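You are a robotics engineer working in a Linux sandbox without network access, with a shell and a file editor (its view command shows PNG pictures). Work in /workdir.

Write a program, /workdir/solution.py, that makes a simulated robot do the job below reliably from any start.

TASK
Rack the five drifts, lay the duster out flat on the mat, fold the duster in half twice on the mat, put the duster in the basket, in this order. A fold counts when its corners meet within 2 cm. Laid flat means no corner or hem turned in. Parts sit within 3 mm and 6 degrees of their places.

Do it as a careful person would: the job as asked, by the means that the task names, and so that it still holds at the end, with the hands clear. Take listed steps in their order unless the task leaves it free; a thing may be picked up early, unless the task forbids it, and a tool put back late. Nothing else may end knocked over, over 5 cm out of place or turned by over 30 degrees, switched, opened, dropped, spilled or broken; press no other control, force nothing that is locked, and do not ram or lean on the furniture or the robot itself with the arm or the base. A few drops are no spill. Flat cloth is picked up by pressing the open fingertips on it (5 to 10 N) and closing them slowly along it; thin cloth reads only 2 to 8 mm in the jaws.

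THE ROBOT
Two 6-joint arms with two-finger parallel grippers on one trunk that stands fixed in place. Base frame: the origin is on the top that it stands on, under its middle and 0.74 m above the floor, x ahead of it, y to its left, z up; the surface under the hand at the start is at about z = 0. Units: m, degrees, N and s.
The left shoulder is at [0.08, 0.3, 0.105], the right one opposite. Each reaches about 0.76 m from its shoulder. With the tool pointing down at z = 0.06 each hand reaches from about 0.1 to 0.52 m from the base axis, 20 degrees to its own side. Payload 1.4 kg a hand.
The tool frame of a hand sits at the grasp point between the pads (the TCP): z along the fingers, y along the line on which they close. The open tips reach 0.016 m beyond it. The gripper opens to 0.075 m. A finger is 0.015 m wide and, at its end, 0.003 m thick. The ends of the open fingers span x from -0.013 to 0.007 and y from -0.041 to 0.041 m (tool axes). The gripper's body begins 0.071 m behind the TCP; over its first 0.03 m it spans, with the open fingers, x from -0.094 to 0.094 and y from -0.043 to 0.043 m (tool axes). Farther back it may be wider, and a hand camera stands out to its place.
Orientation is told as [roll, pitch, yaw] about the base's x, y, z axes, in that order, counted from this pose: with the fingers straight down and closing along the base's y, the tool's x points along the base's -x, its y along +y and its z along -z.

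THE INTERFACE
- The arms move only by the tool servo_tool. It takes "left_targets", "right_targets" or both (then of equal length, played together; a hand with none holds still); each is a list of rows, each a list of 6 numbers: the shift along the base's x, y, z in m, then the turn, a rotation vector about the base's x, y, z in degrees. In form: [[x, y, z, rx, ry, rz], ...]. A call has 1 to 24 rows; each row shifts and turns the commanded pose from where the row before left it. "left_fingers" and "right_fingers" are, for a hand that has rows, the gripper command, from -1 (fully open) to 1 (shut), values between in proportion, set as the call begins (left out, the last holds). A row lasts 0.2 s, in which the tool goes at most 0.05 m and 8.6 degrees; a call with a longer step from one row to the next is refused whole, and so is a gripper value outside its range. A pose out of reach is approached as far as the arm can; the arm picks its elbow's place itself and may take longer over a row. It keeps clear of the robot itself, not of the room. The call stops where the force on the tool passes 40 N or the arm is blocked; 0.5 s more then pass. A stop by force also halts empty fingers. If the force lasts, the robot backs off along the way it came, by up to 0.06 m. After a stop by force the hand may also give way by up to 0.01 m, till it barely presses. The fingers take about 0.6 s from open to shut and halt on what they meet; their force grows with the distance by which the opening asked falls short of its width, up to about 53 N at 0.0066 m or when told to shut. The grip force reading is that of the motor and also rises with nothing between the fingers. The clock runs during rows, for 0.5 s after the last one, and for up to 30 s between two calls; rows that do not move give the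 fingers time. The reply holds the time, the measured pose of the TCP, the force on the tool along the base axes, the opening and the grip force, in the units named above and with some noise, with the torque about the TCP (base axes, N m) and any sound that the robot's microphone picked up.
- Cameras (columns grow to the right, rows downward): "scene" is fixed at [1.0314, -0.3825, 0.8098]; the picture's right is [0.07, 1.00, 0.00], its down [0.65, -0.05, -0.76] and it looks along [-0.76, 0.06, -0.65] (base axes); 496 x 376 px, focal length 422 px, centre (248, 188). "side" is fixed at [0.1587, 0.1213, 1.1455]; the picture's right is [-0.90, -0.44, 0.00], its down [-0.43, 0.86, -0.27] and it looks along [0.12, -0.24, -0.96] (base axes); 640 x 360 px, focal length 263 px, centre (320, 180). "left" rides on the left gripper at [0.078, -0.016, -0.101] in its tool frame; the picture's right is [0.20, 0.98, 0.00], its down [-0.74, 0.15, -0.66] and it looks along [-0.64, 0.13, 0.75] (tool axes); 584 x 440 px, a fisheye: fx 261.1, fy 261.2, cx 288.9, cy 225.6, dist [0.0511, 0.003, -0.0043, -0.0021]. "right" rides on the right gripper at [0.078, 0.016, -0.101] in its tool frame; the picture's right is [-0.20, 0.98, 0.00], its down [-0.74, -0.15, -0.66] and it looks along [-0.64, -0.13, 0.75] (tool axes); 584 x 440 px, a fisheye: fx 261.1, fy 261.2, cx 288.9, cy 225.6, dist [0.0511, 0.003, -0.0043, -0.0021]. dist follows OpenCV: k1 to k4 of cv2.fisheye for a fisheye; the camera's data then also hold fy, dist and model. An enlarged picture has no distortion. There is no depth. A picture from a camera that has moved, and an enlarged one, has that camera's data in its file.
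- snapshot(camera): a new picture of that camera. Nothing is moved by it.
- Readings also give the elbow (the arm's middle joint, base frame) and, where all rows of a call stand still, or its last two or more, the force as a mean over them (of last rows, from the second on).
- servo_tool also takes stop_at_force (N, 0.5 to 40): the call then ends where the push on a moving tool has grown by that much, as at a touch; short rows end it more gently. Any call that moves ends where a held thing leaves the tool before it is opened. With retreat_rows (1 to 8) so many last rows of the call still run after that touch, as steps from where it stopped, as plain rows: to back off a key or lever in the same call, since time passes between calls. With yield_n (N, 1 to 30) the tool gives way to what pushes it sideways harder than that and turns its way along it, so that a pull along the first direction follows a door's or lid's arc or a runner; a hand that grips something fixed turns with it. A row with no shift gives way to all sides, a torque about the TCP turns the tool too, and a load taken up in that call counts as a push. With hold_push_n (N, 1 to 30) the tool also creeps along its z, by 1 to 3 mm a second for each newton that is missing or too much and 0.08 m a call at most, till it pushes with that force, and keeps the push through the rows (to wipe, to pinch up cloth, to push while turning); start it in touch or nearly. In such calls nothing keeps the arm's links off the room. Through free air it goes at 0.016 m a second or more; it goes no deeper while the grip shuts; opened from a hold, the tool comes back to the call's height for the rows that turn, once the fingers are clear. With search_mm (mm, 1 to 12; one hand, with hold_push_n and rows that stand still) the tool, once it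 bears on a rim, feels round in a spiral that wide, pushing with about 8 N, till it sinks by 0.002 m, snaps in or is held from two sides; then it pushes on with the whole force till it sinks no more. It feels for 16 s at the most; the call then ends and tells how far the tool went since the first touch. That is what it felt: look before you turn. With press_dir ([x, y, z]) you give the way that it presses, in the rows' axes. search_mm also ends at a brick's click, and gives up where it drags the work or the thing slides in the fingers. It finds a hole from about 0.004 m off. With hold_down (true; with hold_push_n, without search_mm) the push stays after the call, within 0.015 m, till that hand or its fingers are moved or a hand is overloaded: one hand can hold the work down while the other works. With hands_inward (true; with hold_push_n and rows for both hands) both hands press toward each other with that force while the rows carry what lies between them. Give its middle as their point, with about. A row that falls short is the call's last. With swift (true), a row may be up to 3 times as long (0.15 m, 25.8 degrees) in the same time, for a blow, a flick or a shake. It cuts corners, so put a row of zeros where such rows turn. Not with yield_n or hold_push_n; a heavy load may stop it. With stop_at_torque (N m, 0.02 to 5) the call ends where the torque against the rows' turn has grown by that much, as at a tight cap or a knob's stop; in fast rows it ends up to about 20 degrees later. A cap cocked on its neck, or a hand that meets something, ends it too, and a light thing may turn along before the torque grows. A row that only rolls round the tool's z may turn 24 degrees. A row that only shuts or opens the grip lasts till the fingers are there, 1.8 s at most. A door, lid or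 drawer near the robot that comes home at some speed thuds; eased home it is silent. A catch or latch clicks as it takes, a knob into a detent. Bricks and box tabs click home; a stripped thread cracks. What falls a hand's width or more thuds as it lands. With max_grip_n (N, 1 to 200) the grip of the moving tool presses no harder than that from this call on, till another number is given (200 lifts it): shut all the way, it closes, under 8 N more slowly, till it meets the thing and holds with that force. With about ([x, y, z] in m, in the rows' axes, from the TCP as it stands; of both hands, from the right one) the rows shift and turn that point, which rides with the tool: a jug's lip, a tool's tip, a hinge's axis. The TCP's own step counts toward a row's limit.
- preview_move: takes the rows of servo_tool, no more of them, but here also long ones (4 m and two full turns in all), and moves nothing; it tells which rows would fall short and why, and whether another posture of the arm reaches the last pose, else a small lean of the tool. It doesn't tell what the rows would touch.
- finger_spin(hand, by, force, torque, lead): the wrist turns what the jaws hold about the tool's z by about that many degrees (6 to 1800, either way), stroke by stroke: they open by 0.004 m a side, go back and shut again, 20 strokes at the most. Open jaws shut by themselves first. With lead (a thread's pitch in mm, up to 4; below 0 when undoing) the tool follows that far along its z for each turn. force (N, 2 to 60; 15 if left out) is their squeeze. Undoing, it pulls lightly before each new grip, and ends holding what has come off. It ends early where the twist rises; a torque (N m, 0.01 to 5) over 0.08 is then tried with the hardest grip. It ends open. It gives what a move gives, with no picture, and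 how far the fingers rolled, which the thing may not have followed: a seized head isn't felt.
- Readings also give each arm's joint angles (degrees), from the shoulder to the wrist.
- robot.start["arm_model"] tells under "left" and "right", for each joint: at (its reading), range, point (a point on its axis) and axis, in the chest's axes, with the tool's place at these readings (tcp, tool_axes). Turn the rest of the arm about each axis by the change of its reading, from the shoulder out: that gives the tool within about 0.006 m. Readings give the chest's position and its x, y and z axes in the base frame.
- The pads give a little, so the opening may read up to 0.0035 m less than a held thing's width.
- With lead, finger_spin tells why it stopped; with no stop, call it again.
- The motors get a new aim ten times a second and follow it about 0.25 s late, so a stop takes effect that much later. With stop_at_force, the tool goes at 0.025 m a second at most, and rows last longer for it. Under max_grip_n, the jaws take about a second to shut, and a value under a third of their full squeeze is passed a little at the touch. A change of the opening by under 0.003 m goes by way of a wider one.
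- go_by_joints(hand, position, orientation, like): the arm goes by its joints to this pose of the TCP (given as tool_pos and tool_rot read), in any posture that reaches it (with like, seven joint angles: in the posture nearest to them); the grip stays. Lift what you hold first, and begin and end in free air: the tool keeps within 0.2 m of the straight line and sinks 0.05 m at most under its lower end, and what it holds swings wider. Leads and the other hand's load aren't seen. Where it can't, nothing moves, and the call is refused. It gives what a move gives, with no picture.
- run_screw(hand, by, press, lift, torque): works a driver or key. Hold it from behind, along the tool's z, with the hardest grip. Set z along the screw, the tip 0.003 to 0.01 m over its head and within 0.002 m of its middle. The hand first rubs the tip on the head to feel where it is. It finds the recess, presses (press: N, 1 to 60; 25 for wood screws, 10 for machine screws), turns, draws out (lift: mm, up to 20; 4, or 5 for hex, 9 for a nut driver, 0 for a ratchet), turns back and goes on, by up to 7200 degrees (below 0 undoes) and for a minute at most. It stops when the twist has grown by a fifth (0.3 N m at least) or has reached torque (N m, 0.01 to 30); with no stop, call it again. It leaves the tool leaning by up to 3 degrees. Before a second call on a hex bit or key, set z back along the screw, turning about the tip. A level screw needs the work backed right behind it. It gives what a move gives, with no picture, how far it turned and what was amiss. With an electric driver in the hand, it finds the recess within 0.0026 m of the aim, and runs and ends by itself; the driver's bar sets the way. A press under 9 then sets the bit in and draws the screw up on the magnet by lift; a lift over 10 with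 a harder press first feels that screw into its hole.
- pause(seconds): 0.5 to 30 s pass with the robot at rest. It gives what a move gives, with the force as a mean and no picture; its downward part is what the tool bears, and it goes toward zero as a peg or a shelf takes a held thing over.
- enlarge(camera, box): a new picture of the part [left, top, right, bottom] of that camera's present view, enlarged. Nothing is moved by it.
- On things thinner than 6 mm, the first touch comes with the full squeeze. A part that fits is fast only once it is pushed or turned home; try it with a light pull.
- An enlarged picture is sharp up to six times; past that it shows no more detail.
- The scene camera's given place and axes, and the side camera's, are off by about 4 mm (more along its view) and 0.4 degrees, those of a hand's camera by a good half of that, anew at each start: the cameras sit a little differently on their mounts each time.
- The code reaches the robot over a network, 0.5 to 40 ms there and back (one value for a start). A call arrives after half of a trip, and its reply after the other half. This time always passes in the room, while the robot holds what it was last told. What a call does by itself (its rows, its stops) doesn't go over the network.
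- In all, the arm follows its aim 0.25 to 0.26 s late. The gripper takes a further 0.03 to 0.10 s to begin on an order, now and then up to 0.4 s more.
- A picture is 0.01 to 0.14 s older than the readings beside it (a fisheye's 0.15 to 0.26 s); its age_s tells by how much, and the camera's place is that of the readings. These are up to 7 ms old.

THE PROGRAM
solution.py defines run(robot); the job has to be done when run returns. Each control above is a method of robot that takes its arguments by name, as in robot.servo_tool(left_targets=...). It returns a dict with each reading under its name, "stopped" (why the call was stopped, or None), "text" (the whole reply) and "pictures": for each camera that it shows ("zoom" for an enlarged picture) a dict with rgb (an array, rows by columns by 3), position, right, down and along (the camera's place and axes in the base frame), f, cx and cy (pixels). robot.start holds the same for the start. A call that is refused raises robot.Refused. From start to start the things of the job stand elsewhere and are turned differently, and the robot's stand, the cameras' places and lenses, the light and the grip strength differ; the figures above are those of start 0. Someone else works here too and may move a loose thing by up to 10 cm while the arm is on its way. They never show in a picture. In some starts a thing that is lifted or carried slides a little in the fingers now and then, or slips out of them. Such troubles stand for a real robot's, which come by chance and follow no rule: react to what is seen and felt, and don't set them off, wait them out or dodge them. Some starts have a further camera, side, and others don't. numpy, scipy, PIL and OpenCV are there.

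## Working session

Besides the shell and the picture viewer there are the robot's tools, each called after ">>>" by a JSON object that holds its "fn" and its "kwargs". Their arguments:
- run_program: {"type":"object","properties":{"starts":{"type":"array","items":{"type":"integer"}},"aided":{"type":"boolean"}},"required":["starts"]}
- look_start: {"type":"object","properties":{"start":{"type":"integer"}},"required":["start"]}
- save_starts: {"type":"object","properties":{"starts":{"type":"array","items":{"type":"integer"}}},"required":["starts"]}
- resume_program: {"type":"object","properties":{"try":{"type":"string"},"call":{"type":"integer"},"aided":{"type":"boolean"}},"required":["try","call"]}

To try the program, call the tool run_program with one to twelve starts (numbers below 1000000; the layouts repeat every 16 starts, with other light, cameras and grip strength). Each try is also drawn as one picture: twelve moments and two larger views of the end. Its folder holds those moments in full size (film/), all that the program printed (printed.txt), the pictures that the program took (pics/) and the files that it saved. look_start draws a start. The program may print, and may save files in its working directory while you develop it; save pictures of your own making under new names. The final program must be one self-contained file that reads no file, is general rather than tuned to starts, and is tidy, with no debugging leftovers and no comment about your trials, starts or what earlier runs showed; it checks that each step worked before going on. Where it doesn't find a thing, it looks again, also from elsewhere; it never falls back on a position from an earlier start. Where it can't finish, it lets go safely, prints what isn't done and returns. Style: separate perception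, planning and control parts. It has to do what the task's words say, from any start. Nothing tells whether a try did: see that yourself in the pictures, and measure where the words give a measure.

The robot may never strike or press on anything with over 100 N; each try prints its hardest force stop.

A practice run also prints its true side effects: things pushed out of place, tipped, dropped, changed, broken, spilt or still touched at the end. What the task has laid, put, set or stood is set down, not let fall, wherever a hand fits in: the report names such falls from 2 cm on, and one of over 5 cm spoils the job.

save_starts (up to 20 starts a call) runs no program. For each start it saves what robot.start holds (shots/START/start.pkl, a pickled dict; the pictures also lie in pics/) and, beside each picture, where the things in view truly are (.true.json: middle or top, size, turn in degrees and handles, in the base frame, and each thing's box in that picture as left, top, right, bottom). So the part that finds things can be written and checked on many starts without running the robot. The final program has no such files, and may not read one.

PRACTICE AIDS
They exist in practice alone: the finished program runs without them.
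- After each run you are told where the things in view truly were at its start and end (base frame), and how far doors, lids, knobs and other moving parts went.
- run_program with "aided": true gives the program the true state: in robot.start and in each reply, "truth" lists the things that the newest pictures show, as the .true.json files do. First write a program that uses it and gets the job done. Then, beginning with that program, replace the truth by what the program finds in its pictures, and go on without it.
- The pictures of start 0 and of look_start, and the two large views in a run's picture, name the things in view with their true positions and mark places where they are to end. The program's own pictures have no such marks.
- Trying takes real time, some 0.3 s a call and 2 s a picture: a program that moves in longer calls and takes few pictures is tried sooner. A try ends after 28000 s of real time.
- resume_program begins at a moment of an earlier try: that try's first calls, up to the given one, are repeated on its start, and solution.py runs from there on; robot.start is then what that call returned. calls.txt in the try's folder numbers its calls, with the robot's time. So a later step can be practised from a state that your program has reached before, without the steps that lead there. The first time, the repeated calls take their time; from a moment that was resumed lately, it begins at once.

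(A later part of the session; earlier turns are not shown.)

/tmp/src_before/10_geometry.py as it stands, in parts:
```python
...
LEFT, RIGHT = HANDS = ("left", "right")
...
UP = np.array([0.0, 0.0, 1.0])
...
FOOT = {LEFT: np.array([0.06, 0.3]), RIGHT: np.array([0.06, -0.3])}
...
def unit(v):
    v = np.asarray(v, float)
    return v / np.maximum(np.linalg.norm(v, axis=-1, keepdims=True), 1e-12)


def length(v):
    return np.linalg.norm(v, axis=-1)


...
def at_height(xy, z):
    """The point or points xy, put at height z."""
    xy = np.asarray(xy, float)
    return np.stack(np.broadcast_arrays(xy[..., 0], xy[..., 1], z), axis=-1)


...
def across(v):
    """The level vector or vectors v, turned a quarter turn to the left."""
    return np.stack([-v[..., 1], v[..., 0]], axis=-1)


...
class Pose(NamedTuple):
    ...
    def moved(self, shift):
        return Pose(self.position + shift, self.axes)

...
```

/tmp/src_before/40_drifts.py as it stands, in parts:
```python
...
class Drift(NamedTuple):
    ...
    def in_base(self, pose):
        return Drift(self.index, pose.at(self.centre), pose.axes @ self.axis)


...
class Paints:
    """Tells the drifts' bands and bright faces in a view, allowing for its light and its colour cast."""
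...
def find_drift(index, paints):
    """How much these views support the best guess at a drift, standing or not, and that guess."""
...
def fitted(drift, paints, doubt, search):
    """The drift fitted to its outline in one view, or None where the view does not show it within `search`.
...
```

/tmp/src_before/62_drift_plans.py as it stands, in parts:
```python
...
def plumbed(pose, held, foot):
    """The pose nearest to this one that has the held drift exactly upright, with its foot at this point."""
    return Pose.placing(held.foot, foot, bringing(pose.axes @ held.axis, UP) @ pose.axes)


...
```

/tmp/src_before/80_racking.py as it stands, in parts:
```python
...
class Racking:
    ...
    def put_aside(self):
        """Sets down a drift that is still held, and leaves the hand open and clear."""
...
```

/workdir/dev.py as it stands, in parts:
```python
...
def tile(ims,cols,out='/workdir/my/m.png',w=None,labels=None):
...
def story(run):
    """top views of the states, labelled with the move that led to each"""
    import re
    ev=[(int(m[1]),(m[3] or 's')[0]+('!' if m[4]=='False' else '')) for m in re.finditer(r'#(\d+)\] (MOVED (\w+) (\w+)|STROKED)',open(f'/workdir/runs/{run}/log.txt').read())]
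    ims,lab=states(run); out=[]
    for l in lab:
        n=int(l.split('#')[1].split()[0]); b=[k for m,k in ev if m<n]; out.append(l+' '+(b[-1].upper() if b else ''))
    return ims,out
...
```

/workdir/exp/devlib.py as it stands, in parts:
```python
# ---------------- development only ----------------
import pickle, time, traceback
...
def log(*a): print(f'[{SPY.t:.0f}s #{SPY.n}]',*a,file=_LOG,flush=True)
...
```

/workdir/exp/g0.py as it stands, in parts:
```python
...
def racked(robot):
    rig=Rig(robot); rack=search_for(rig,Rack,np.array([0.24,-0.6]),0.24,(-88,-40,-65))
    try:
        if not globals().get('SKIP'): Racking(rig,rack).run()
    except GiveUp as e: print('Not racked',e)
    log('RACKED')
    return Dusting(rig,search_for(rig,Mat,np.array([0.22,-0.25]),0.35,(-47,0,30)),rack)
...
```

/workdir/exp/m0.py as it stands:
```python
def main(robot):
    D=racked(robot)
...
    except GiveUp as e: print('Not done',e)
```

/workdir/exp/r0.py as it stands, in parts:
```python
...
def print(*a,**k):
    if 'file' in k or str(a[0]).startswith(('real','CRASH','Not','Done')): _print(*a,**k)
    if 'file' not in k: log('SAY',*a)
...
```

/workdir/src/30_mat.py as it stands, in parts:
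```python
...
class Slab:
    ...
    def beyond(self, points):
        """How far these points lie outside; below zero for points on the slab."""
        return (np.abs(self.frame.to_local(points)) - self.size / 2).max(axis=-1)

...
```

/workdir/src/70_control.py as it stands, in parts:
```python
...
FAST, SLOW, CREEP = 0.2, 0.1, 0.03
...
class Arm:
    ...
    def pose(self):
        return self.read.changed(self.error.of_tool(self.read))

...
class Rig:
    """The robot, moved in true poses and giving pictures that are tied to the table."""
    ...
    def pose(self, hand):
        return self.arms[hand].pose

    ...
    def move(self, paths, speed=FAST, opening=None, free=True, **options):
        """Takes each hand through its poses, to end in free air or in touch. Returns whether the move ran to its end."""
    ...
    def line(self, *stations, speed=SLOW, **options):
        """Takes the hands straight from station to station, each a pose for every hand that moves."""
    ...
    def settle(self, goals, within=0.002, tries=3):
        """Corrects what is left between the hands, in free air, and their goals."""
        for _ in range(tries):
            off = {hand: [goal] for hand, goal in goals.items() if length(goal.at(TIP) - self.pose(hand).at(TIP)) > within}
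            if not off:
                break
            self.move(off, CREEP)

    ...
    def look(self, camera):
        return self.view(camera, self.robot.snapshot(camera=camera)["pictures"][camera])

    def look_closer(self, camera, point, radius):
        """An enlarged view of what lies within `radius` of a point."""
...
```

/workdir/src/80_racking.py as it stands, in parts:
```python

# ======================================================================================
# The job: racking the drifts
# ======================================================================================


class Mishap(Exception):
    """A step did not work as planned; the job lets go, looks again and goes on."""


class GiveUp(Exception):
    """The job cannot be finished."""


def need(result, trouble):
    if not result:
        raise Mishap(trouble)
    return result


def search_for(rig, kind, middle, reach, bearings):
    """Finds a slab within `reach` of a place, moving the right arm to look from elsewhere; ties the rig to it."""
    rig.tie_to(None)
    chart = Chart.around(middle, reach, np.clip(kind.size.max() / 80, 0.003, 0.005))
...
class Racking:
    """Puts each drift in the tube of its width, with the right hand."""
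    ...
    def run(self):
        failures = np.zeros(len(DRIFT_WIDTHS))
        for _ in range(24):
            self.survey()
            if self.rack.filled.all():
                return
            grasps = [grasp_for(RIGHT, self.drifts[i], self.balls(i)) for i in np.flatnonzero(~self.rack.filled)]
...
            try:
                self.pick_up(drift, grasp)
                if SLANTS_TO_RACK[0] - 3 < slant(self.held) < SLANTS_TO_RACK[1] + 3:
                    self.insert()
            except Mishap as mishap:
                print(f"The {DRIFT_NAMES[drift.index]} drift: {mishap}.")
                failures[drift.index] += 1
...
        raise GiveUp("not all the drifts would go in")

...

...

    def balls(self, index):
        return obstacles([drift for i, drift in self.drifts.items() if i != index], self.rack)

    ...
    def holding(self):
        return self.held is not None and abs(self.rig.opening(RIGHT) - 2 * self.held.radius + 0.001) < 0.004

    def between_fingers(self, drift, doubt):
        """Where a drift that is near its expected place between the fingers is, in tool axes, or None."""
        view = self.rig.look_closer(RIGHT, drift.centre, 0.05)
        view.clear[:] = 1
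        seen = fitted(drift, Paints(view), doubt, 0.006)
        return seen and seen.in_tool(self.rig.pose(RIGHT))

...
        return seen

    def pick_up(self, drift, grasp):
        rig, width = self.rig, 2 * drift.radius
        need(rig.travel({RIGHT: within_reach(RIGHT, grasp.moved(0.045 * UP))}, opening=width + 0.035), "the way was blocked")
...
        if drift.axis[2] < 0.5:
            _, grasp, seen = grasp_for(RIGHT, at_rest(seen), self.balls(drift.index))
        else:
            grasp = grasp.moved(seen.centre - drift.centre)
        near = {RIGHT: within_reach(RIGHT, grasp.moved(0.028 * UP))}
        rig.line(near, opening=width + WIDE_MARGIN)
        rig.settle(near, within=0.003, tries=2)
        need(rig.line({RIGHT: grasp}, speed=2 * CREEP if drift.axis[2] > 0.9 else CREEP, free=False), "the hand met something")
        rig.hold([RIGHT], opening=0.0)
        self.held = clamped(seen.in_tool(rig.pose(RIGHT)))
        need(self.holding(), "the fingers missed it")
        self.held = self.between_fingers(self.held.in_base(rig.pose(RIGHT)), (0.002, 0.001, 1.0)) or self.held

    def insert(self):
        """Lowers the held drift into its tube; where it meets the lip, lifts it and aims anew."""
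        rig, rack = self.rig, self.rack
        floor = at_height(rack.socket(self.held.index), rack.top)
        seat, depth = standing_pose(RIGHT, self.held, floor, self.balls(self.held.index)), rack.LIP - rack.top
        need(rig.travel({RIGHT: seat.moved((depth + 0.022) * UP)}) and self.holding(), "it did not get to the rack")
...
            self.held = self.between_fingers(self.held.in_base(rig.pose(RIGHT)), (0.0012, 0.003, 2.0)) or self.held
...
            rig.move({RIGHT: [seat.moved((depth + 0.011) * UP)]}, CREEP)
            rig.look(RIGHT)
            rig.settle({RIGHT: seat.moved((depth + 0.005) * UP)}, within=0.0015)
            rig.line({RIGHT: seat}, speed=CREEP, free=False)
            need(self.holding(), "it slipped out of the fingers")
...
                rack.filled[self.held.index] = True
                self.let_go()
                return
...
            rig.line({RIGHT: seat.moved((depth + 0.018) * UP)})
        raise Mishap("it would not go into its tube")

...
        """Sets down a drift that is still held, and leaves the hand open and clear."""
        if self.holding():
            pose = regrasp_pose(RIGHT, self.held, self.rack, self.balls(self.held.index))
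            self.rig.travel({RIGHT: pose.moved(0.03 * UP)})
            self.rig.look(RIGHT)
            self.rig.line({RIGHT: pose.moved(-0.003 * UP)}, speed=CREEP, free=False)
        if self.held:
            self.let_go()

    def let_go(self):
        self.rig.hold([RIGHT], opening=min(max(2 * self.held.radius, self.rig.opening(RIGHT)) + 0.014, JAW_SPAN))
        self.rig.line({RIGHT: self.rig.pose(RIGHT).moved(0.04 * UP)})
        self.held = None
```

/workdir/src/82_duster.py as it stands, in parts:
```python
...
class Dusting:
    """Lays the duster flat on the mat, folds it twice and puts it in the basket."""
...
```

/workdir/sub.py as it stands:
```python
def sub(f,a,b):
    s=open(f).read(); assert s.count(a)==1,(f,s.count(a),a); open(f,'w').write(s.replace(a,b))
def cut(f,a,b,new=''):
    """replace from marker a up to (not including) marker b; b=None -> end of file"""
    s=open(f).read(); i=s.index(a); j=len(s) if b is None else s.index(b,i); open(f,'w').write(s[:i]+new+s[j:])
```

```bash
cd /workdir && python3 - <<'E'
from sub import *
f='src/80_racking.py'
sub(f,'''        doubt = (0.008, 0.003, 0.5) if drift.axis[2] == 1 else (0.005, 0.008, 6.0)
        seen = need(fitted(drift, Paints(rig.look(RIGHT)), doubt, 0.01), "it is not where it was")
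''','''        seen = self.under_hand(drift)
''')
sub(f,'''    def pick_up(self, drift, grasp):''','''    def under_hand(self, drift):
        """The drift as it is seen with the hand just above it."""
        paints = [Paints(self.rig.look(RIGHT))]
        seen = fitted(drift, paints[0], (0.008, 0.003, 0.5) if drift.axis[2] == 1 else (0.005, 0.008, 6.0), 0.01)
        if not seen:
            paints += [Paints(self.rig.look_closer(camera, drift.centre, 0.15)) for camera in self.rig.fixed]
            support, seen = find_drift(drift.index, paints)
            need(support > 0.3 and length(seen.centre - drift.centre) < 0.012, "it is not where it was")
        return seen

    def pick_up(self, drift, grasp):''')
cut(f,'''        forward = unit(at_height(across(seat.axes''','''    def put_aside''','''        allowance = -0.001 * unit(across(seat.axes[:, 1]))
        for _ in range(5):
            self.held = self.between_fingers(self.held.in_base(rig.pose(RIGHT)), (0.0012, 0.003, 2.0)) or self.held
            seat = plumbed(seat, self.held, floor + at_height(allowance, 0.0))
            rig.move({RIGHT: [seat.moved((depth + 0.011) * UP)]}, CREEP)
            rig.look(RIGHT)
            rig.settle({RIGHT: seat.moved((depth + 0.005) * UP)}, within=0.0015)
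            rig.line({RIGHT: seat}, speed=CREEP, free=False)
            need(self.holding(), "it slipped out of the fingers")
            off = self.held.in_base(rig.pose(RIGHT)).foot - floor
            if off[2] < depth / 2 and length(off[:2]) < 0.0045:
                rack.filled[self.held.index] = True
                self.let_go()
                return
            allowance = np.clip(0.7 * (allowance - off[:2]), -0.004, 0.004)
            rig.line({RIGHT: seat.moved((depth + 0.018) * UP)})
        raise Mishap("it would not go into its tube")

''')
sub(f,'''            _, grasp, drift = min(grasps, key=lambda grasp: grasp[0] + 40 * failures[grasp[2].index])
''','''            _, grasp, drift = min(grasps, key=lambda grasp: (not self.in_the_way(grasp[2]) or failures[grasp[2].index] > 3,
                                                             grasp[0] + 40 * failures[grasp[2].index]))
''')
sub(f,'''    def balls(self, index):''','''    def in_the_way(self, drift):
        """Whether a drift has come to lie among the tubes."""
        return self.rack.beyond(drift.centre) < 0

    def balls(self, index):''')
open('src/90_run.py','w').write('''

# ======================================================================================
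# The job as a whole
# ======================================================================================


def run(robot):
    rig, steps, undone = Rig(robot), [], ["racking the drifts", "folding the duster and putting it in the basket"]
    try:
        rack = search_for(rig, Rack, FOOT[RIGHT] + [0.18, -0.3], 0.24, (-88, -40, -65))
        steps.append(Racking(rig, rack))
        steps[-1].run()
        undone.pop(0)
        steps.append(Dusting(rig, search_for(rig, Mat, FOOT[RIGHT] + [0.16, 0.05], 0.35, (-47, 0, 30)), rack))
        steps[-1].run()
        print("Done: the drifts are racked and the folded duster lies in the basket.")
    except (GiveUp, Mishap, robot.Refused) as trouble:
        print(f"Not done: {' and '.join(undone)} ({trouble}).")
        for step in steps[-1:]:
            step.free_hands()
''')
sub(f,'            self.put_aside()\n','            self.free_hands()\n')
sub(f,'def put_aside(self):','def free_hands(self):')
s=open('src/82_duster.py').read().replace('let_go()','free_hands()').replace('def let_go(self)','def free_hands(self)'); open('src/82_duster.py','w').write(s)
open('exp/m0.py','w').write('''def main(robot):
    D=racked(robot)
    try: D.run(); print('Done')
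    except GiveUp as e: print('Not done',e)
''')
E
sed -i 's/^import pickle, time, traceback$/import pickle, time, traceback\nreal_run=run/' exp/devlib.py
echo "def main(robot): real_run(robot)" > exp/m1.py
./mk r0 g0 k0 m0 && timeout 500 python3 fake.py 3 SKIP=1 | tail -5; tail -30 /tmp/fk/log.txt | cut -c1-200
```

```text
Not done the duster would not lie flat
real 35 cpu 36
[673s #459]   press {'right': ([287.4, -203.4, -7.9], 0.1)}
[676s #461]   shut {'right': (0.002, 50)}
[695s #472] STATE TRUE [[0.202, -0.308, 0.004], [0.167, -0.231, 0.004], [0.257, -0.293, 0.075], [0.284, -0.364, 0.004]] 0.19 0.078
[695s #472]   area 0.22 [147.0, 189.2] 01:85 02:91 03:99 open 0.19 [([192.6, -319.7], 0.35), ([294.6, -364.7], 0.31), ([317.1, -316.7], 0.36), ([308.1, -186.2], 0.27), ([218.1, -181.7], 0.39), ([167.1
[695s #474] MOVED tip True {'right': ([290.9, -200.0], 39, 0, 0.055, 56)}
[708s #483]   press {'right': ([287.4, -203.4, -7.9], 0.1)}
[711s #485]   shut {'right': (0.002, 50)}
[731s #497] STATE TRUE [[0.202, -0.308, 0.004], [0.167, -0.231, 0.004], [0.257, -0.293, 0.075], [0.284, -0.364, 0.004]] 0.19 0.078
[731s #497]   area 0.22 [147.0, 189.2] 01:85 02:91 03:99 open 0.19 [([192.6, -319.7], 0.35), ([294.6, -364.7], 0.31), ([317.1, -316.7], 0.36), ([308.1, -186.2], 0.27), ([218.1, -181.7], 0.39), ([167.1
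[731s #499] MOVED tip True {'right': ([290.9, -200.0], 39, 0, 0.055, 56)}
[745s #508]   press {'right': ([287.4, -203.4, -7.9], 0.1)}
[748s #510]   shut {'right': (0.002, 50)}
[767s #521] STATE TRUE [[0.202, -0.308, 0.004], [0.167, -0.231, 0.004], [0.257, -0.293, 0.075], [0.284, -0.364, 0.004]] 0.19 0.078
[767s #521]   area 0.22 [147.0, 189.2] 01:85 02:91 03:99 open 0.19 [([192.6, -319.7], 0.35), ([294.6, -364.7], 0.31), ([317.1, -316.7], 0.36), ([308.1, -186.2], 0.27), ([218.1, -181.7], 0.39), ([167.1
[767s #523] MOVED tip True {'right': ([290.9, -200.0], 39, 0, 0.055, 56)}
[780s #532]   press {'right': ([287.4, -203.4, -8.0], 0.1)}
[783s #534]   shut {'right': (0.002, 50)}
[803s #546] STATE TRUE [[0.202, -0.308, 0.004], [0.167, -0.231, 0.004], [0.257, -0.293, 0.075], [0.284, -0.364, 0.004]] 0.19 0.078
[803s #546]   area 0.22 [147.0, 189.2] 01:85 02:91 03:99 open 0.19 [([192.6, -319.7], 0.35), ([294.6, -364.7], 0.31), ([317.1, -316.7], 0.36), ([308.1, -186.2], 0.27), ([218.1, -181.7], 0.39), ([167.1
[803s #548] MOVED tip True {'right': ([290.9, -200.0], 39, 0, 0.055, 56)}
[817s #557]   press {'right': ([287.4, -203.4, -8.0], 0.1)}
[820s #559]   shut {'right': (0.002, 50)}
[839s #570] STATE TRUE [[0.202, -0.308, 0.004], [0.167, -0.231, 0.004], [0.257, -0.293, 0.075], [0.284, -0.364, 0.004]] 0.19 0.078
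[839s #570]   area 0.22 [147.0, 189.2] 01:85 02:91 03:99 open 0.19 [([192.6, -319.7], 0.35), ([294.6, -364.7], 0.31), ([317.1, -316.7], 0.36), ([308.1, -186.2], 0.27), ([218.1, -181.7], 0.39), ([167.1
[839s #572] MOVED tip True {'right': ([283.2, -344.7], -251, 0, 0.057, 23)}
[854s #581]   press {'right': ([279.3, -345.6, -6.9], 0.1)}
[857s #583]   shut {'right': (0.002, 50)}
[873s #589] SAY Not done the duster would not lie flat
[873s #589] SAY real 35 cpu 36
[873s #589] SAY calls 395 time 873.4999999999985
```

```bash
cd /workdir && cat > exp/m0.py <<'E'
MOST_ATTEMPTS,MOST_MOVES=1,13
def main(robot):
    D=racked(robot)
    try: D.run(); print('Done')
    except GiveUp as e: print('Not done',e)
E
./mk r0 g0 k0 m0
```

```text
(no output)
```

>>> {"fn": "run_program", "kwargs": {"starts": [72,73,74,75,76,77,78,79,80,81,82,83], "aided": true}}

```text
start 72: the program ran to its end; ended at 661 s after 440 calls; force stops 0; side effects: none; picture: runs/036_start72/film.png
truly, at the start (base frame, m): red bearing drift middle [0.335, -0.569, 0.025], turned -78.0 degrees; purple bearing drift middle [0.354, -0.695, 0.025], turned -18.0 degrees; blue bearing drift middle [0.277, -0.449, 0.028], turned -157.0 degrees; green bearing drift middle [0.41, -0.701, 0.025], turned 49.0 degrees; orange bearing drift middle [0.33, -0.614, 0.025], turned -172.0 degrees; duster middle [0.234, -0.252, 0.028], its own corners [[0.201, -0.309, 0.004], [0.139, -0.246, 0.004], [0.286, -0.221, 0.004], [0.314, -0.307, 0.004]], 20% lying open; mat top [0.22, -0.3, 0.003], turned 90.0 degrees; cloth basket top [0.259, 0.119, 0.004], turned 99.0 degrees; basket middle [0.259, 0.119, 0.02], turned 99.0 degrees; clipboard middle [-0.105, -0.72, 0.009], turned 176.0 degrees
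truly, at the end (base frame, m): red bearing drift middle [0.227, -0.683, 0.033], turned -33.0 degrees; purple bearing drift middle [0.227, -0.635, 0.033], turned -32.0 degrees; blue bearing drift middle [0.227, -0.587, 0.033], turned 173.0 degrees; green bearing drift middle [0.175, -0.663, 0.033], turned 29.0 degrees; orange bearing drift middle [0.175, -0.607, 0.033], turned 168.0 degrees; duster middle [0.287, -0.313, 0.016], its own corners [[0.305, -0.448, 0.016], [0.313, -0.35, 0.017], [0.215, -0.113, 0.004], [0.294, -0.366, 0.004]], 35% lying open; mat top [0.22, -0.3, 0.003], turned 90.0 degrees; cloth basket top [0.259, 0.119, 0.004], turned 99.0 degrees; basket middle [0.259, 0.119, 0.02], turned 99.0 degrees
Not done the duster would not lie flat
real 1011 cpu 45

start 73: the program ran to its end; ended at 703 s after 487 calls; force stops 0; side effects: none; picture: runs/036_start73/film.png
truly, at the start (base frame, m): red bearing drift middle [0.321, -0.608, 0.025], turned 85.0 degrees; purple bearing drift middle [0.447, -0.515, 0.025], turned -67.0 degrees; blue bearing drift middle [0.366, -0.578, 0.025], turned 33.0 degrees; green bearing drift middle [0.379, -0.647, 0.025], turned 105.0 degrees; orange bearing drift middle [0.342, -0.735, 0.025], turned 169.0 degrees; duster middle [0.233, -0.328, 0.027], its own corners [[0.194, -0.378, 0.004], [0.131, -0.325, 0.004], [0.254, -0.334, 0.063], [0.293, -0.399, 0.008]], 20% lying open; mat top [0.22, -0.3, 0.003], turned 90.0 degrees; cloth basket top [0.21, 0.082, 0.004], turned 98.0 degrees; clipboard middle [-0.105, -0.72, 0.009], turned 176.0 degrees; basket middle [0.21, 0.082, 0.02], turned 98.0 degrees
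truly, at the end (base frame, m): red bearing drift middle [0.227, -0.683, 0.033], turned 120.0 degrees; purple bearing drift middle [0.227, -0.635, 0.033], turned -102.0 degrees; blue bearing drift middle [0.227, -0.587, 0.033], turned 12.0 degrees; green bearing drift middle [0.175, -0.663, 0.033], turned 86.0 degrees; orange bearing drift middle [0.175, -0.607, 0.033], turned 158.0 degrees; duster middle [0.231, -0.267, 0.01], its own corners [[0.38, -0.256, 0.004], [0.169, -0.087, 0.012], [0.36, -0.246, 0.004], [0.168, -0.477, 0.023]], 46% lying open; mat top [0.22, -0.3, 0.003], turned 90.0 degrees; cloth basket top [0.21, 0.082, 0.004], turned 98.0 degrees; basket middle [0.21, 0.082, 0.02], turned 98.0 degrees; clipboard middle [-0.105, -0.72, 0.009], turned 176.0 degrees
Not done the duster would not lie flat
real 1061 cpu 44

start 74: the program ran to its end; ended at 673 s after 450 calls; force stops 0; side effects: none; picture: runs/036_start74/film.png
truly, at the start (base frame, m): red bearing drift middle [0.448, -0.59, 0.025], turned -13.0 degrees; purple bearing drift middle [0.331, -0.599, 0.025], turned 35.0 degrees; blue bearing drift middle [0.282, -0.725, 0.025], turned -172.0 degrees; green bearing drift middle [0.322, -0.54, 0.025], turned 99.0 degrees; orange bearing drift middle [0.421, -0.654, 0.025], turned 47.0 degrees; duster middle [0.21, -0.313, 0.023], its own corners [[0.149, -0.327, 0.005], [0.118, -0.255, 0.009], [0.226, -0.354, 0.048], [0.298, -0.379, 0.004]], 23% lying open; mat top [0.22, -0.3, 0.003], turned 90.0 degrees; cloth basket top [0.304, 0.116, 0.004], turned 77.0 degrees; basket middle [0.304, 0.116, 0.02], turned 77.0 degrees; clipboard middle [-0.105, -0.72, 0.009], turned 176.0 degrees
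truly, at the end (base frame, m): red bearing drift middle [0.227, -0.683, 0.033], turned -38.0 degrees; purple bearing drift middle [0.227, -0.635, 0.033], turned 20.0 degrees; blue bearing drift middle [0.227, -0.587, 0.033], turned -172.0 degrees; green bearing drift middle [0.175, -0.663, 0.033], turned 69.0 degrees; orange bearing drift middle [0.175, -0.607, 0.033], turned 14.0 degrees; duster middle [0.291, -0.271, 0.006], its own corners [[0.13, -0.419, 0.017], [0.442, -0.422, 0.012], [0.442, -0.114, 0.019], [0.155, -0.14, 0.004]], 94% lying open; mat top [0.22, -0.3, 0.003], turned 90.0 degrees; cloth basket top [0.304, 0.116, 0.004], turned 77.0 degrees; basket middle [0.304, 0.116, 0.02], turned 77.0 degrees; clipboard middle [-0.105, -0.72, 0.009], turned 176.0 degrees
Not done the duster would not lie flat
real 995 cpu 45

start 75: the program ran to its end; ended at 709 s after 471 calls; force stops 0; side effects: none; picture: runs/036_start75/film.png
truly, at the start (base frame, m): red bearing drift middle [0.42, -0.56, 0.025], turned -47.0 degrees; purple bearing drift middle [0.298, -0.74, 0.025], turned -6.0 degrees; blue bearing drift middle [0.316, -0.566, 0.025], turned -155.0 degrees; green bearing drift middle [0.371, -0.598, 0.025], turned 57.0 degrees; orange bearing drift middle [0.255, -0.798, 0.025], turned 53.0 degrees; duster middle [0.265, -0.317, 0.025], its own corners [[0.241, -0.38, 0.004], [0.163, -0.333, 0.006], [0.313, -0.314, 0.06], [0.337, -0.383, 0.004]], 21% lying open; mat top [0.22, -0.3, 0.003], turned 90.0 degrees; cloth basket top [0.289, 0.095, 0.004], turned 95.0 degrees; clipboard middle [-0.105, -0.72, 0.009], turned 176.0 degrees; basket middle [0.289, 0.095, 0.02], turned 95.0 degrees
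truly, at the end (base frame, m): red bearing drift middle [0.227, -0.683, 0.033], turned -73.0 degrees; purple bearing drift middle [0.227, -0.635, 0.033], turned -12.0 degrees; blue bearing drift middle [0.227, -0.587, 0.033], turned -165.0 degrees; green bearing drift middle [0.175, -0.663, 0.033], turned 28.0 degrees; orange bearing drift middle [0.175, -0.607, 0.033], turned 54.0 degrees; duster middle [0.286, -0.275, 0.005], its own corners [[0.433, -0.441, 0.004], [0.124, -0.411, 0.02], [0.133, -0.119, 0.009], [0.44, -0.126, 0.019]], 98% lying open; mat top [0.22, -0.3, 0.003], turned 90.0 degrees; cloth basket top [0.289, 0.095, 0.004], turned 95.0 degrees; basket middle [0.289, 0.095, 0.02], turned 95.0 degrees; clipboard middle [-0.105, -0.72, 0.009], turned 176.0 degrees
Not done the duster would not lie flat
real 1021 cpu 47

start 76: the program ran to its end; ended at 663 s after 441 calls; force stops 0; side effects: none; picture: runs/036_start76/film.png
truly, at the start (base frame, m): red bearing drift middle [0.376, -0.644, 0.025], turned -73.0 degrees; purple bearing drift middle [0.321, -0.573, 0.025], turned -1.0 degrees; blue bearing drift middle [0.424, -0.529, 0.025], turned 56.0 degrees; green bearing drift middle [0.321, -0.679, 0.025], turned -110.0 degrees; orange bearing drift middle [0.365, -0.491, 0.025], turned -39.0 degrees; duster middle [0.256, -0.183, 0.028], its own corners [[0.224, -0.23, 0.004], [0.162, -0.176, 0.007], [0.288, -0.205, 0.061], [0.322, -0.246, 0.004]], 18% lying open; mat top [0.22, -0.2, 0.003], turned 90.0 degrees; cloth basket top [0.308, 0.207, 0.004], turned 91.0 degrees; basket middle [0.308, 0.207, 0.02], turned 91.0 degrees; clipboard middle [-0.105, -0.62, 0.009], turned 176.0 degrees
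truly, at the end (base frame, m): red bearing drift middle [0.227, -0.583, 0.033], turned -82.0 degrees; purple bearing drift middle [0.227, -0.535, 0.033], turned -6.0 degrees; blue bearing drift middle [0.227, -0.487, 0.033], turned 23.0 degrees; green bearing drift middle [0.175, -0.563, 0.033], turned -124.0 degrees; orange bearing drift middle [0.175, -0.507, 0.033], turned -78.0 degrees; duster middle [0.23, -0.252, 0.012], its own corners [[0.163, -0.464, 0.015], [0.337, -0.289, 0.034], [0.176, -0.088, 0.004], [0.354, -0.225, 0.004]], 39% lying open; mat top [0.22, -0.2, 0.003], turned 90.0 degrees; cloth basket top [0.308, 0.207, 0.004], turned 91.0 degrees; basket middle [0.308, 0.207, 0.02], turned 91.0 degrees; clipboard middle [-0.105, -0.62, 0.009], turned 176.0 degrees
Not done the duster would not lie flat
real 1013 cpu 41

start 77: the program ran to its end; ended at 851 s after 630 calls; force stops 1, the hardest at 40 N; side effects: duster on the floor; picture: runs/036_start77/film.png
truly, at the start (base frame, m): red bearing drift middle [0.354, -0.624, 0.025], turned 160.0 degrees; purple bearing drift middle [0.26, -0.84, 0.025], turned 168.0 degrees; blue bearing drift middle [0.406, -0.551, 0.025], turned -128.0 degrees; green bearing drift middle [0.391, -0.76, 0.025], turned 11.0 degrees; orange bearing drift middle [0.344, -0.836, 0.025], turned -136.0 degrees; duster middle [0.3, -0.301, 0.023], its own corners [[0.257, -0.351, 0.004], [0.2, -0.288, 0.007], [0.382, -0.311, 0.004], [0.365, -0.356, 0.006]], 21% lying open; mat top [0.22, -0.3, 0.003], turned 90.0 degrees; cloth basket top [0.285, 0.118, 0.004], turned 52.0 degrees; basket middle [0.285, 0.118, 0.02], turned 52.0 degrees
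truly, at the end (base frame, m): red bearing drift middle [0.227, -0.683, 0.033], turned 147.0 degrees; purple bearing drift middle [0.227, -0.635, 0.033], turned 157.0 degrees; blue bearing drift middle [0.227, -0.587, 0.033], turned -159.0 degrees; green bearing drift middle [0.175, -0.663, 0.033], turned 22.0 degrees; orange bearing drift middle [0.175, -0.607, 0.033], turned -146.0 degrees; duster middle [0.522, -0.253, -0.728], its own corners [[0.519, -0.449, -0.732], [0.476, -0.155, -0.739], [0.591, -0.067, -0.733], [0.518, -0.333, -0.739]], 38% lying open; mat top [0.22, -0.3, 0.003], turned 90.0 degrees; cloth basket top [0.285, 0.118, 0.004], turned 52.0 degrees; basket middle [0.285, 0.118, 0.02], turned 52.0 degrees
Not done the duster was not found
real 1196 cpu 52

start 78: the program ran to its end; ended at 256 s after 204 calls; force stops 0; side effects: duster on the floor; picture: runs/036_start78/film.png
truly, at the start (base frame, m): red bearing drift middle [0.308, -0.616, 0.025], turned 38.0 degrees; purple bearing drift middle [0.416, -0.674, 0.025], turned -29.0 degrees; blue bearing drift middle [0.393, -0.52, 0.025], turned -152.0 degrees; green bearing drift middle [0.255, -0.71, 0.025], turned 17.0 degrees; orange bearing drift middle [0.345, -0.49, 0.025], turned 84.0 degrees; duster middle [0.292, -0.185, 0.027], its own corners [[0.247, -0.233, 0.004], [0.2, -0.158, 0.004], [0.343, -0.204, 0.055], [0.34, -0.279, 0.004]], 19% lying open; mat top [0.22, -0.2, 0.003], turned 90.0 degrees; cloth basket top [0.302, 0.218, 0.004], turned 92.0 degrees; basket middle [0.302, 0.218, 0.02], turned 92.0 degrees; clipboard middle [-0.105, -0.62, 0.009], turned 176.0 degrees
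truly, at the end (base frame, m): red bearing drift middle [0.227, -0.583, 0.033], turned 27.0 degrees; purple bearing drift middle [0.227, -0.535, 0.033], turned -35.0 degrees; blue bearing drift middle [0.227, -0.487, 0.033], turned -173.0 degrees; green bearing drift middle [0.175, -0.563, 0.033], turned 13.0 degrees; orange bearing drift middle [0.175, -0.507, 0.033], turned 54.0 degrees; duster middle [0.485, -0.302, -0.73], its own corners [[0.373, -0.385, -0.737], [0.568, -0.465, -0.739], [0.387, -0.331, -0.739], [0.463, -0.109, -0.734]], 40% lying open; mat top [0.22, -0.2, 0.003], turned 90.0 degrees; cloth basket top [0.302, 0.218, 0.004], turned 92.0 degrees; basket middle [0.302, 0.218, 0.02], turned 92.0 degrees
Not done the duster was not found
real 355 cpu 20

start 79: the program ran to its end; ended at 789 s after 536 calls; force stops 0; side effects: none; picture: runs/036_start79/film.png
truly, at the start (base frame, m): red bearing drift middle [0.397, -0.666, 0.025], turned 101.0 degrees; purple bearing drift middle [0.378, -0.489, 0.025], turned 42.0 degrees; blue bearing drift middle [0.294, -0.614, 0.025], turned -58.0 degrees; green bearing drift middle [0.365, -0.537, 0.025], turned -135.0 degrees; orange bearing drift middle [0.309, -0.472, 0.025], turned -15.0 degrees; duster middle [0.257, -0.18, 0.025], its own corners [[0.209, -0.22, 0.004], [0.164, -0.146, 0.008], [0.278, -0.186, 0.063], [0.264, -0.273, 0.004]], 20% lying open; mat top [0.22, -0.2, 0.003], turned 90.0 degrees; cloth basket top [0.25, 0.217, 0.004], turned 89.0 degrees; basket middle [0.25, 0.217, 0.02], turned 89.0 degrees; clipboard middle [-0.105, -0.62, 0.009], turned 176.0 degrees
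truly, at the end (base frame, m): 
Not done the duster would not lie flat
real 1126 cpu 48

start 80: the program ran to its end; ended at 580 s after 398 calls; force stops 0; side effects: none; picture: runs/036_start80/film.png
truly, at the start (base frame, m): red bearing drift middle [0.374, -0.584, 0.025], turned 97.0 degrees; purple bearing drift middle [0.332, -0.723, 0.025], turned -88.0 degrees; blue bearing drift middle [0.398, -0.682, 0.025], turned 71.0 degrees; green bearing drift middle [0.266, -0.802, 0.025], turned 97.0 degrees; orange bearing drift middle [0.333, -0.641, 0.025], turned 67.0 degrees; duster middle [0.264, -0.317, 0.024], its own corners [[0.204, -0.342, 0.004], [0.159, -0.279, 0.004], [0.282, -0.331, 0.051], [0.293, -0.395, 0.004]], 20% lying open; mat top [0.22, -0.3, 0.003], turned 90.0 degrees; cloth basket top [0.241, 0.1, 0.004], turned 77.0 degrees; clipboard middle [-0.105, -0.72, 0.009], turned 176.0 degrees; basket middle [0.241, 0.1, 0.02], turned 77.0 degrees
truly, at the end (base frame, m): red bearing drift middle [0.227, -0.683, 0.033], turned 27.0 degrees; purple bearing drift middle [0.227, -0.635, 0.033], turned -93.0 degrees; blue bearing drift middle [0.227, -0.587, 0.033], turned 61.0 degrees; green bearing drift middle [0.175, -0.663, 0.033], turned 98.0 degrees; orange bearing drift middle [0.175, -0.607, 0.033], turned 47.0 degrees; duster middle [0.228, -0.258, 0.011], its own corners [[0.386, -0.278, 0.004], [0.171, -0.466, 0.014], [0.32, -0.263, 0.006], [0.184, -0.075, 0.016]], 50% lying open; mat top [0.22, -0.3, 0.003], turned 90.0 degrees; cloth basket top [0.241, 0.1, 0.004], turned 77.0 degrees; basket middle [0.241, 0.1, 0.02], turned 77.0 degrees; clipboard middle [-0.105, -0.72, 0.009], turned 176.0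 degrees
Not done the duster would not lie flat
real 874 cpu 36

start 81: the program ran to its end; ended at 708 s after 492 calls; force stops 0; side effects: duster on the floor; picture: runs/036_start81/film.png
truly, at the start (base frame, m): red bearing drift middle [0.152, -0.767, 0.025], turned -18.0 degrees; purple bearing drift middle [0.293, -0.684, 0.025], turned -36.0 degrees; blue bearing drift middle [0.386, -0.652, 0.025], turned -118.0 degrees; green bearing drift middle [0.416, -0.795, 0.025], turned 64.0 degrees; orange bearing drift middle [0.275, -0.807, 0.025], turned 154.0 degrees; duster middle [0.312, -0.309, 0.023], its own corners [[0.254, -0.363, 0.004], [0.213, -0.281, 0.007], [0.404, -0.32, 0.004], [0.34, -0.403, 0.004]], 23% lying open; mat top [0.22, -0.3, 0.003], turned 90.0 degrees; cloth basket top [0.254, 0.107, 0.004], turned 85.0 degrees; basket middle [0.254, 0.107, 0.02], turned 85.0 degrees
truly, at the end (base frame, m): red bearing drift middle [0.227, -0.683, 0.033], turned -4.0 degrees; purple bearing drift middle [0.227, -0.635, 0.033], turned -41.0 degrees; blue bearing drift middle [0.227, -0.587, 0.033], turned -128.0 degrees; green bearing drift middle [0.175, -0.663, 0.033], turned 39.0 degrees; orange bearing drift middle [0.175, -0.607, 0.033], turned 155.0 degrees; duster middle [0.419, -0.243, -0.731], its own corners [[0.362, -0.06, -0.739], [0.271, -0.317, -0.739], [0.458, -0.403, -0.736], [0.568, -0.21, -0.73]], 53% lying open; mat top [0.22, -0.3, 0.003], turned 90.0 degrees; cloth basket top [0.254, 0.107, 0.004], turned 85.0 degrees; basket middle [0.254, 0.107, 0.02], turned 85.0 degrees
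Not done the duster was not found
real 979 cpu 49

start 82: the program ran to its end; ended at 609 s after 431 calls; force stops 0; side effects: duster on the floor; picture: runs/036_start82/film.png
truly, at the start (base frame, m): red bearing drift middle [0.355, -0.641, 0.025], turned 169.0 degrees; purple bearing drift middle [0.279, -0.804, 0.025], turned -100.0 degrees; blue bearing drift middle [0.417, -0.64, 0.025], turned -56.0 degrees; green bearing drift middle [0.401, -0.736, 0.025], turned -115.0 degrees; orange bearing drift middle [0.352, -0.593, 0.025], turned -52.0 degrees; duster middle [0.257, -0.333, 0.027], its own corners [[0.227, -0.379, 0.005], [0.162, -0.323, 0.005], [0.284, -0.336, 0.065], [0.33, -0.383, 0.004]], 20% lying open; mat top [0.22, -0.3, 0.003], turned 90.0 degrees; cloth basket top [0.294, 0.088, 0.004], turned 102.0 degrees; basket middle [0.294, 0.088, 0.02], turned 102.0 degrees; clipboard middle [-0.105, -0.72, 0.009], turned 176.0 degrees
truly, at the end (base frame, m): red bearing drift middle [0.227, -0.683, 0.033], turned 154.0 degrees; purple bearing drift middle [0.227, -0.635, 0.033], turned -95.0 degrees; blue bearing drift middle [0.227, -0.587, 0.033], turned -75.0 degrees; green bearing drift middle [0.175, -0.663, 0.033], turned -85.0 degrees; orange bearing drift middle [0.175, -0.607, 0.033], turned -83.0 degrees; duster middle [0.422, -0.275, -0.732], its own corners [[0.366, -0.091, -0.722], [0.595, -0.228, -0.738], [0.465, -0.46, -0.731], [0.302, -0.315, -0.735]], 64% lying open; mat top [0.22, -0.3, 0.003], turned 90.0 degrees; cloth basket top [0.294, 0.088, 0.004], turned 102.0 degrees; basket middle [0.294, 0.088, 0.02], turned 102.0 degrees
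Not done the duster was not found
real 802 cpu 43

start 83: the program ran to its end; ended at 727 s after 536 calls; force stops 0; side effects: none; picture: runs/036_start83/film.png
truly, at the start (base frame, m): red bearing drift middle [0.142, -0.749, 0.025], turned 68.0 degrees; purple bearing drift middle [0.263, -0.545, 0.025], turned 133.0 degrees; blue bearing drift middle [0.328, -0.695, 0.025], turned 106.0 degrees; green bearing drift middle [0.339, -0.584, 0.025], turned 28.0 degrees; orange bearing drift middle [0.39, -0.81, 0.025], turned 121.0 degrees; duster middle [0.247, -0.269, 0.029], its own corners [[0.202, -0.308, 0.004], [0.167, -0.231, 0.004], [0.257, -0.293, 0.075], [0.284, -0.364, 0.004]], 19% lying open; mat top [0.22, -0.3, 0.003], turned 90.0 degrees; cloth basket top [0.209, 0.075, 0.004], turned 82.0 degrees; basket middle [0.209, 0.075, 0.02], turned 82.0 degrees
truly, at the end (base frame, m): red bearing drift middle [0.227, -0.683, 0.033], turned 10.0 degrees; purple bearing drift middle [0.227, -0.635, 0.033], turned 118.0 degrees; blue bearing drift middle [0.227, -0.587, 0.033], turned 106.0 degrees; green bearing drift middle [0.175, -0.663, 0.033], turned -6.0 degrees; orange bearing drift middle [0.175, -0.607, 0.033], turned 107.0 degrees; duster middle [0.293, -0.263, 0.015], its own corners [[0.387, -0.413, 0.006], [0.299, -0.297, 0.005], [0.259, -0.154, 0.009], [0.28, -0.392, 0.004]], 31% lying open; mat top [0.22, -0.3, 0.003], turned 90.0 degrees; cloth basket top [0.209, 0.075, 0.004], turned 82.0 degrees; basket middle [0.209, 0.075, 0.02], turned 82.0 degrees
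Not done the duster would not lie flat
real 1079 cpu 47
```

```bash
cd /workdir; cat > /tmp/seq.py <<'E'
import re,glob,sys
for r in sorted(glob.glob(f'/workdir/runs/{sys.argv[1]}_*')):
    out=[]
    for l in open(r+'/log.txt'):
        if m:=re.search(r'MOVED (\w+)',l): out.append({'tip':'K','diagonal':'D','edge':'E','rim':'R'}.get(m[1],m[1]))
        elif m:=re.search(r'area .* open ([\d.]+)',l): out.append(str(round(100*float(m[1]))))
        elif m:=re.search(r'SAY The duster: (.*)\.',l): out.append('<'+m[1][:22]+'>')
        elif m:=re.search(r'PHASE (\w+)',l): out.append('['+m[1]+']')
        elif m:=re.search(r'\[(\d+)s.*RACKED',l): out.append('t'+m[1])
    print(r[-7:],' '.join(out))
E
cp /tmp/seq.py seq.py; python3 seq.py 036; grep -h DOWN runs/036*/log.txt | wc -l
```

```text
start72 t118 [flatten] 20 K 50 D 51 K 38 K 44 D 45 E 67 R 36 76 R 24 <its near hem is out of> 24 K 50 D 45 E 73 R <it slipped out of the > 18 K
start73 t150 [flatten] 20 K 24 K 37 D 50 E 67 R 55 86 R 56 88 R <the way was blocked> 88 R <the hand did not get d> 88 K <the fingers missed it> 88 K 46 D 46 K 41 D
start74 t123 [flatten] 23 K 41 K 38 D 47 E 68 K 42 D 49 E 81 R <the move was cut short> 40 K 50 D 45 E 82 R 61 99 R 62
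start75 t116 [flatten] 21 K 35 K 46 D 46 E 45 K 36 D 51 E 69 R 58 86 R 43 82 K 37 D 49 E 70 R 64
start76 t141 [flatten] 18 K 27 K 36 K 40 D 48 E 70 R 33 63 D 43 K 36 D 42 K 34 D 41 K 31 D
start77 t295 [flatten] 21 K 33 K 39 D 27 K 44 D 50 E 76 R 49 92 E 80 R 64 97 R 55 89 R
start78 t118 [flatten] 19 K 36 D 44 E
start79 t276 [flatten] 20 K 20 K 20 K 20 D 20 E 20 K 20 D 20 E 20 K 20 K 20 K 20 K 20 D
start80 t130 [flatten] 20 K 29 K 44 D 33 K <the way was blocked> 33 K 39 D 47 E 42 K 41 D 49 K 51 D 50 K 46 D
start81 t165 [flatten] 23 K 36 K 35 D 48 E 85 R 55 92 E 84 R 54 76 R 53 98 R 62 94 R
start82 t228 [flatten] 20 K 41 K 54 D 53 E 73 R 48 83 R 39 73 R
start83 t249 [flatten] 19 K 31 K 34 D 49 K 46 D 45 E 42 K 45 D 46 E 44 K 43 D 47 E 69 K
110
```

```bash
cd /workdir && python3 - <<'E'
from dev import *
I=[];L=[]
for r in (72,73,74,75):
    i,l=story(f'036_start{r}'); I+=i[1:]; L+=l[1:]
tile(I,10,w=190,labels=L)
E
```

```text
(no output)
```

View /workdir/my/m.png

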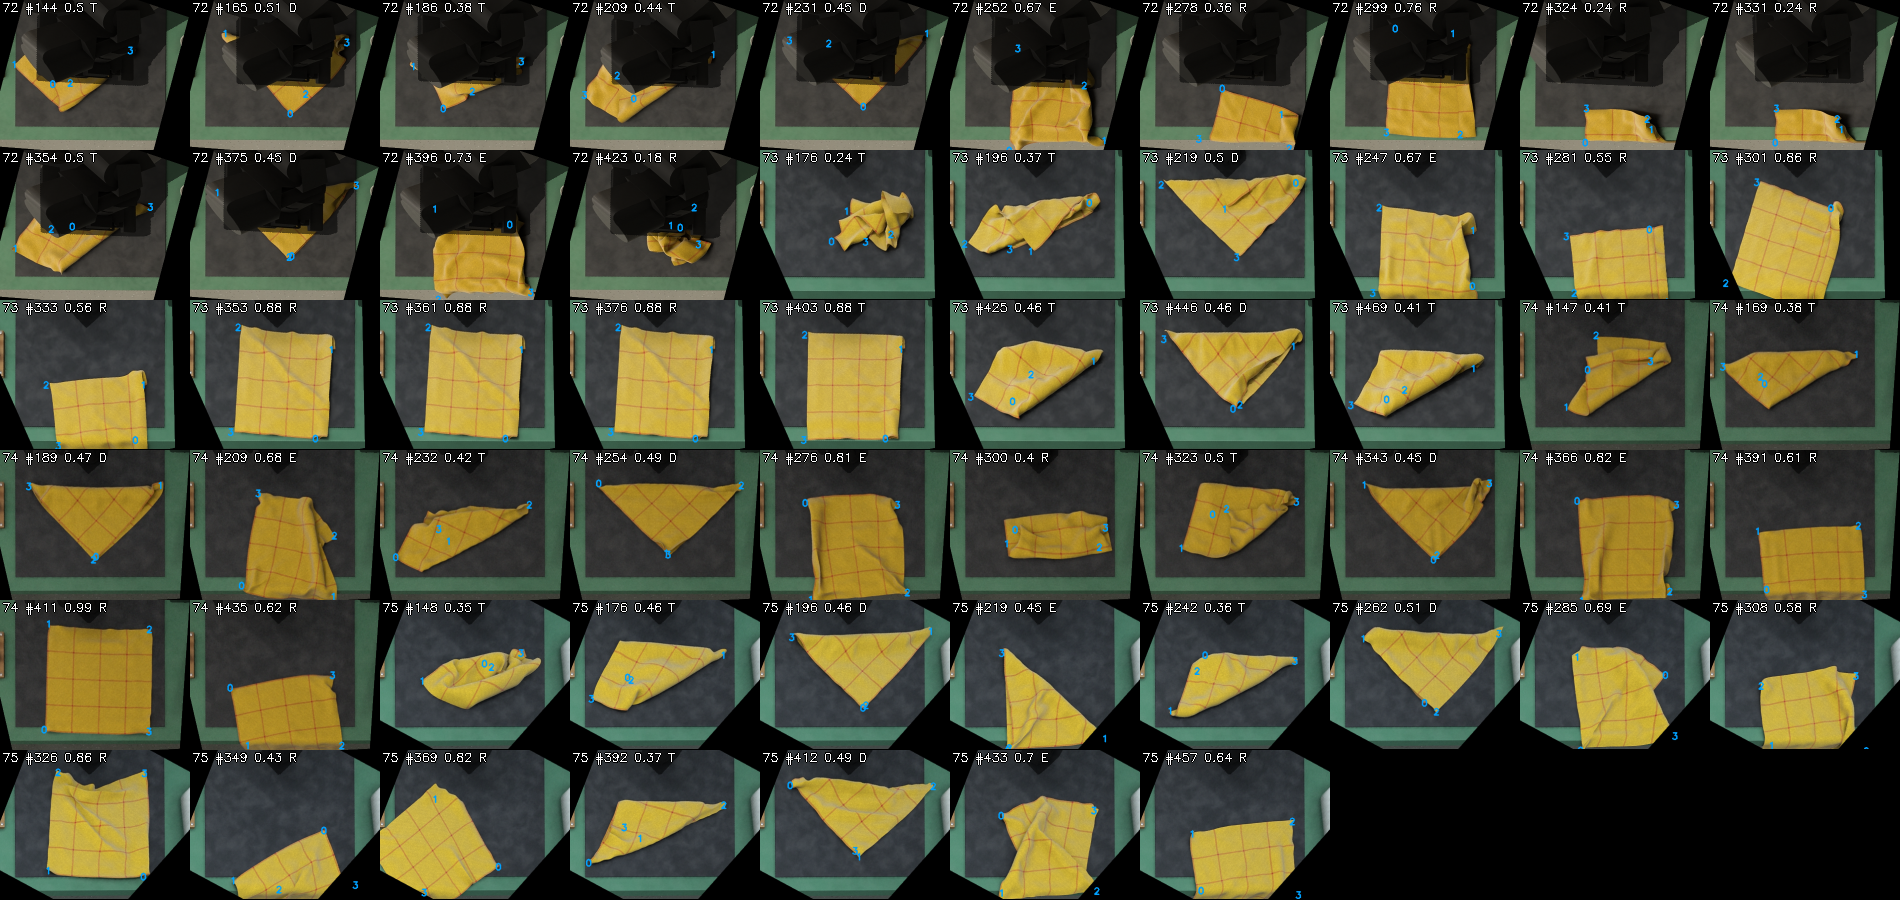

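```bash
cd /workdir && python3 - <<'E'
from dev import *
I=[];L=[]
for r in (77,78,81,82,83):
    i,l=story(f'036_start{r}'); I+=i[1:]; L+=l[1:]
tile(I,10,w=190,labels=L)
E
```

```text
(no output)
```

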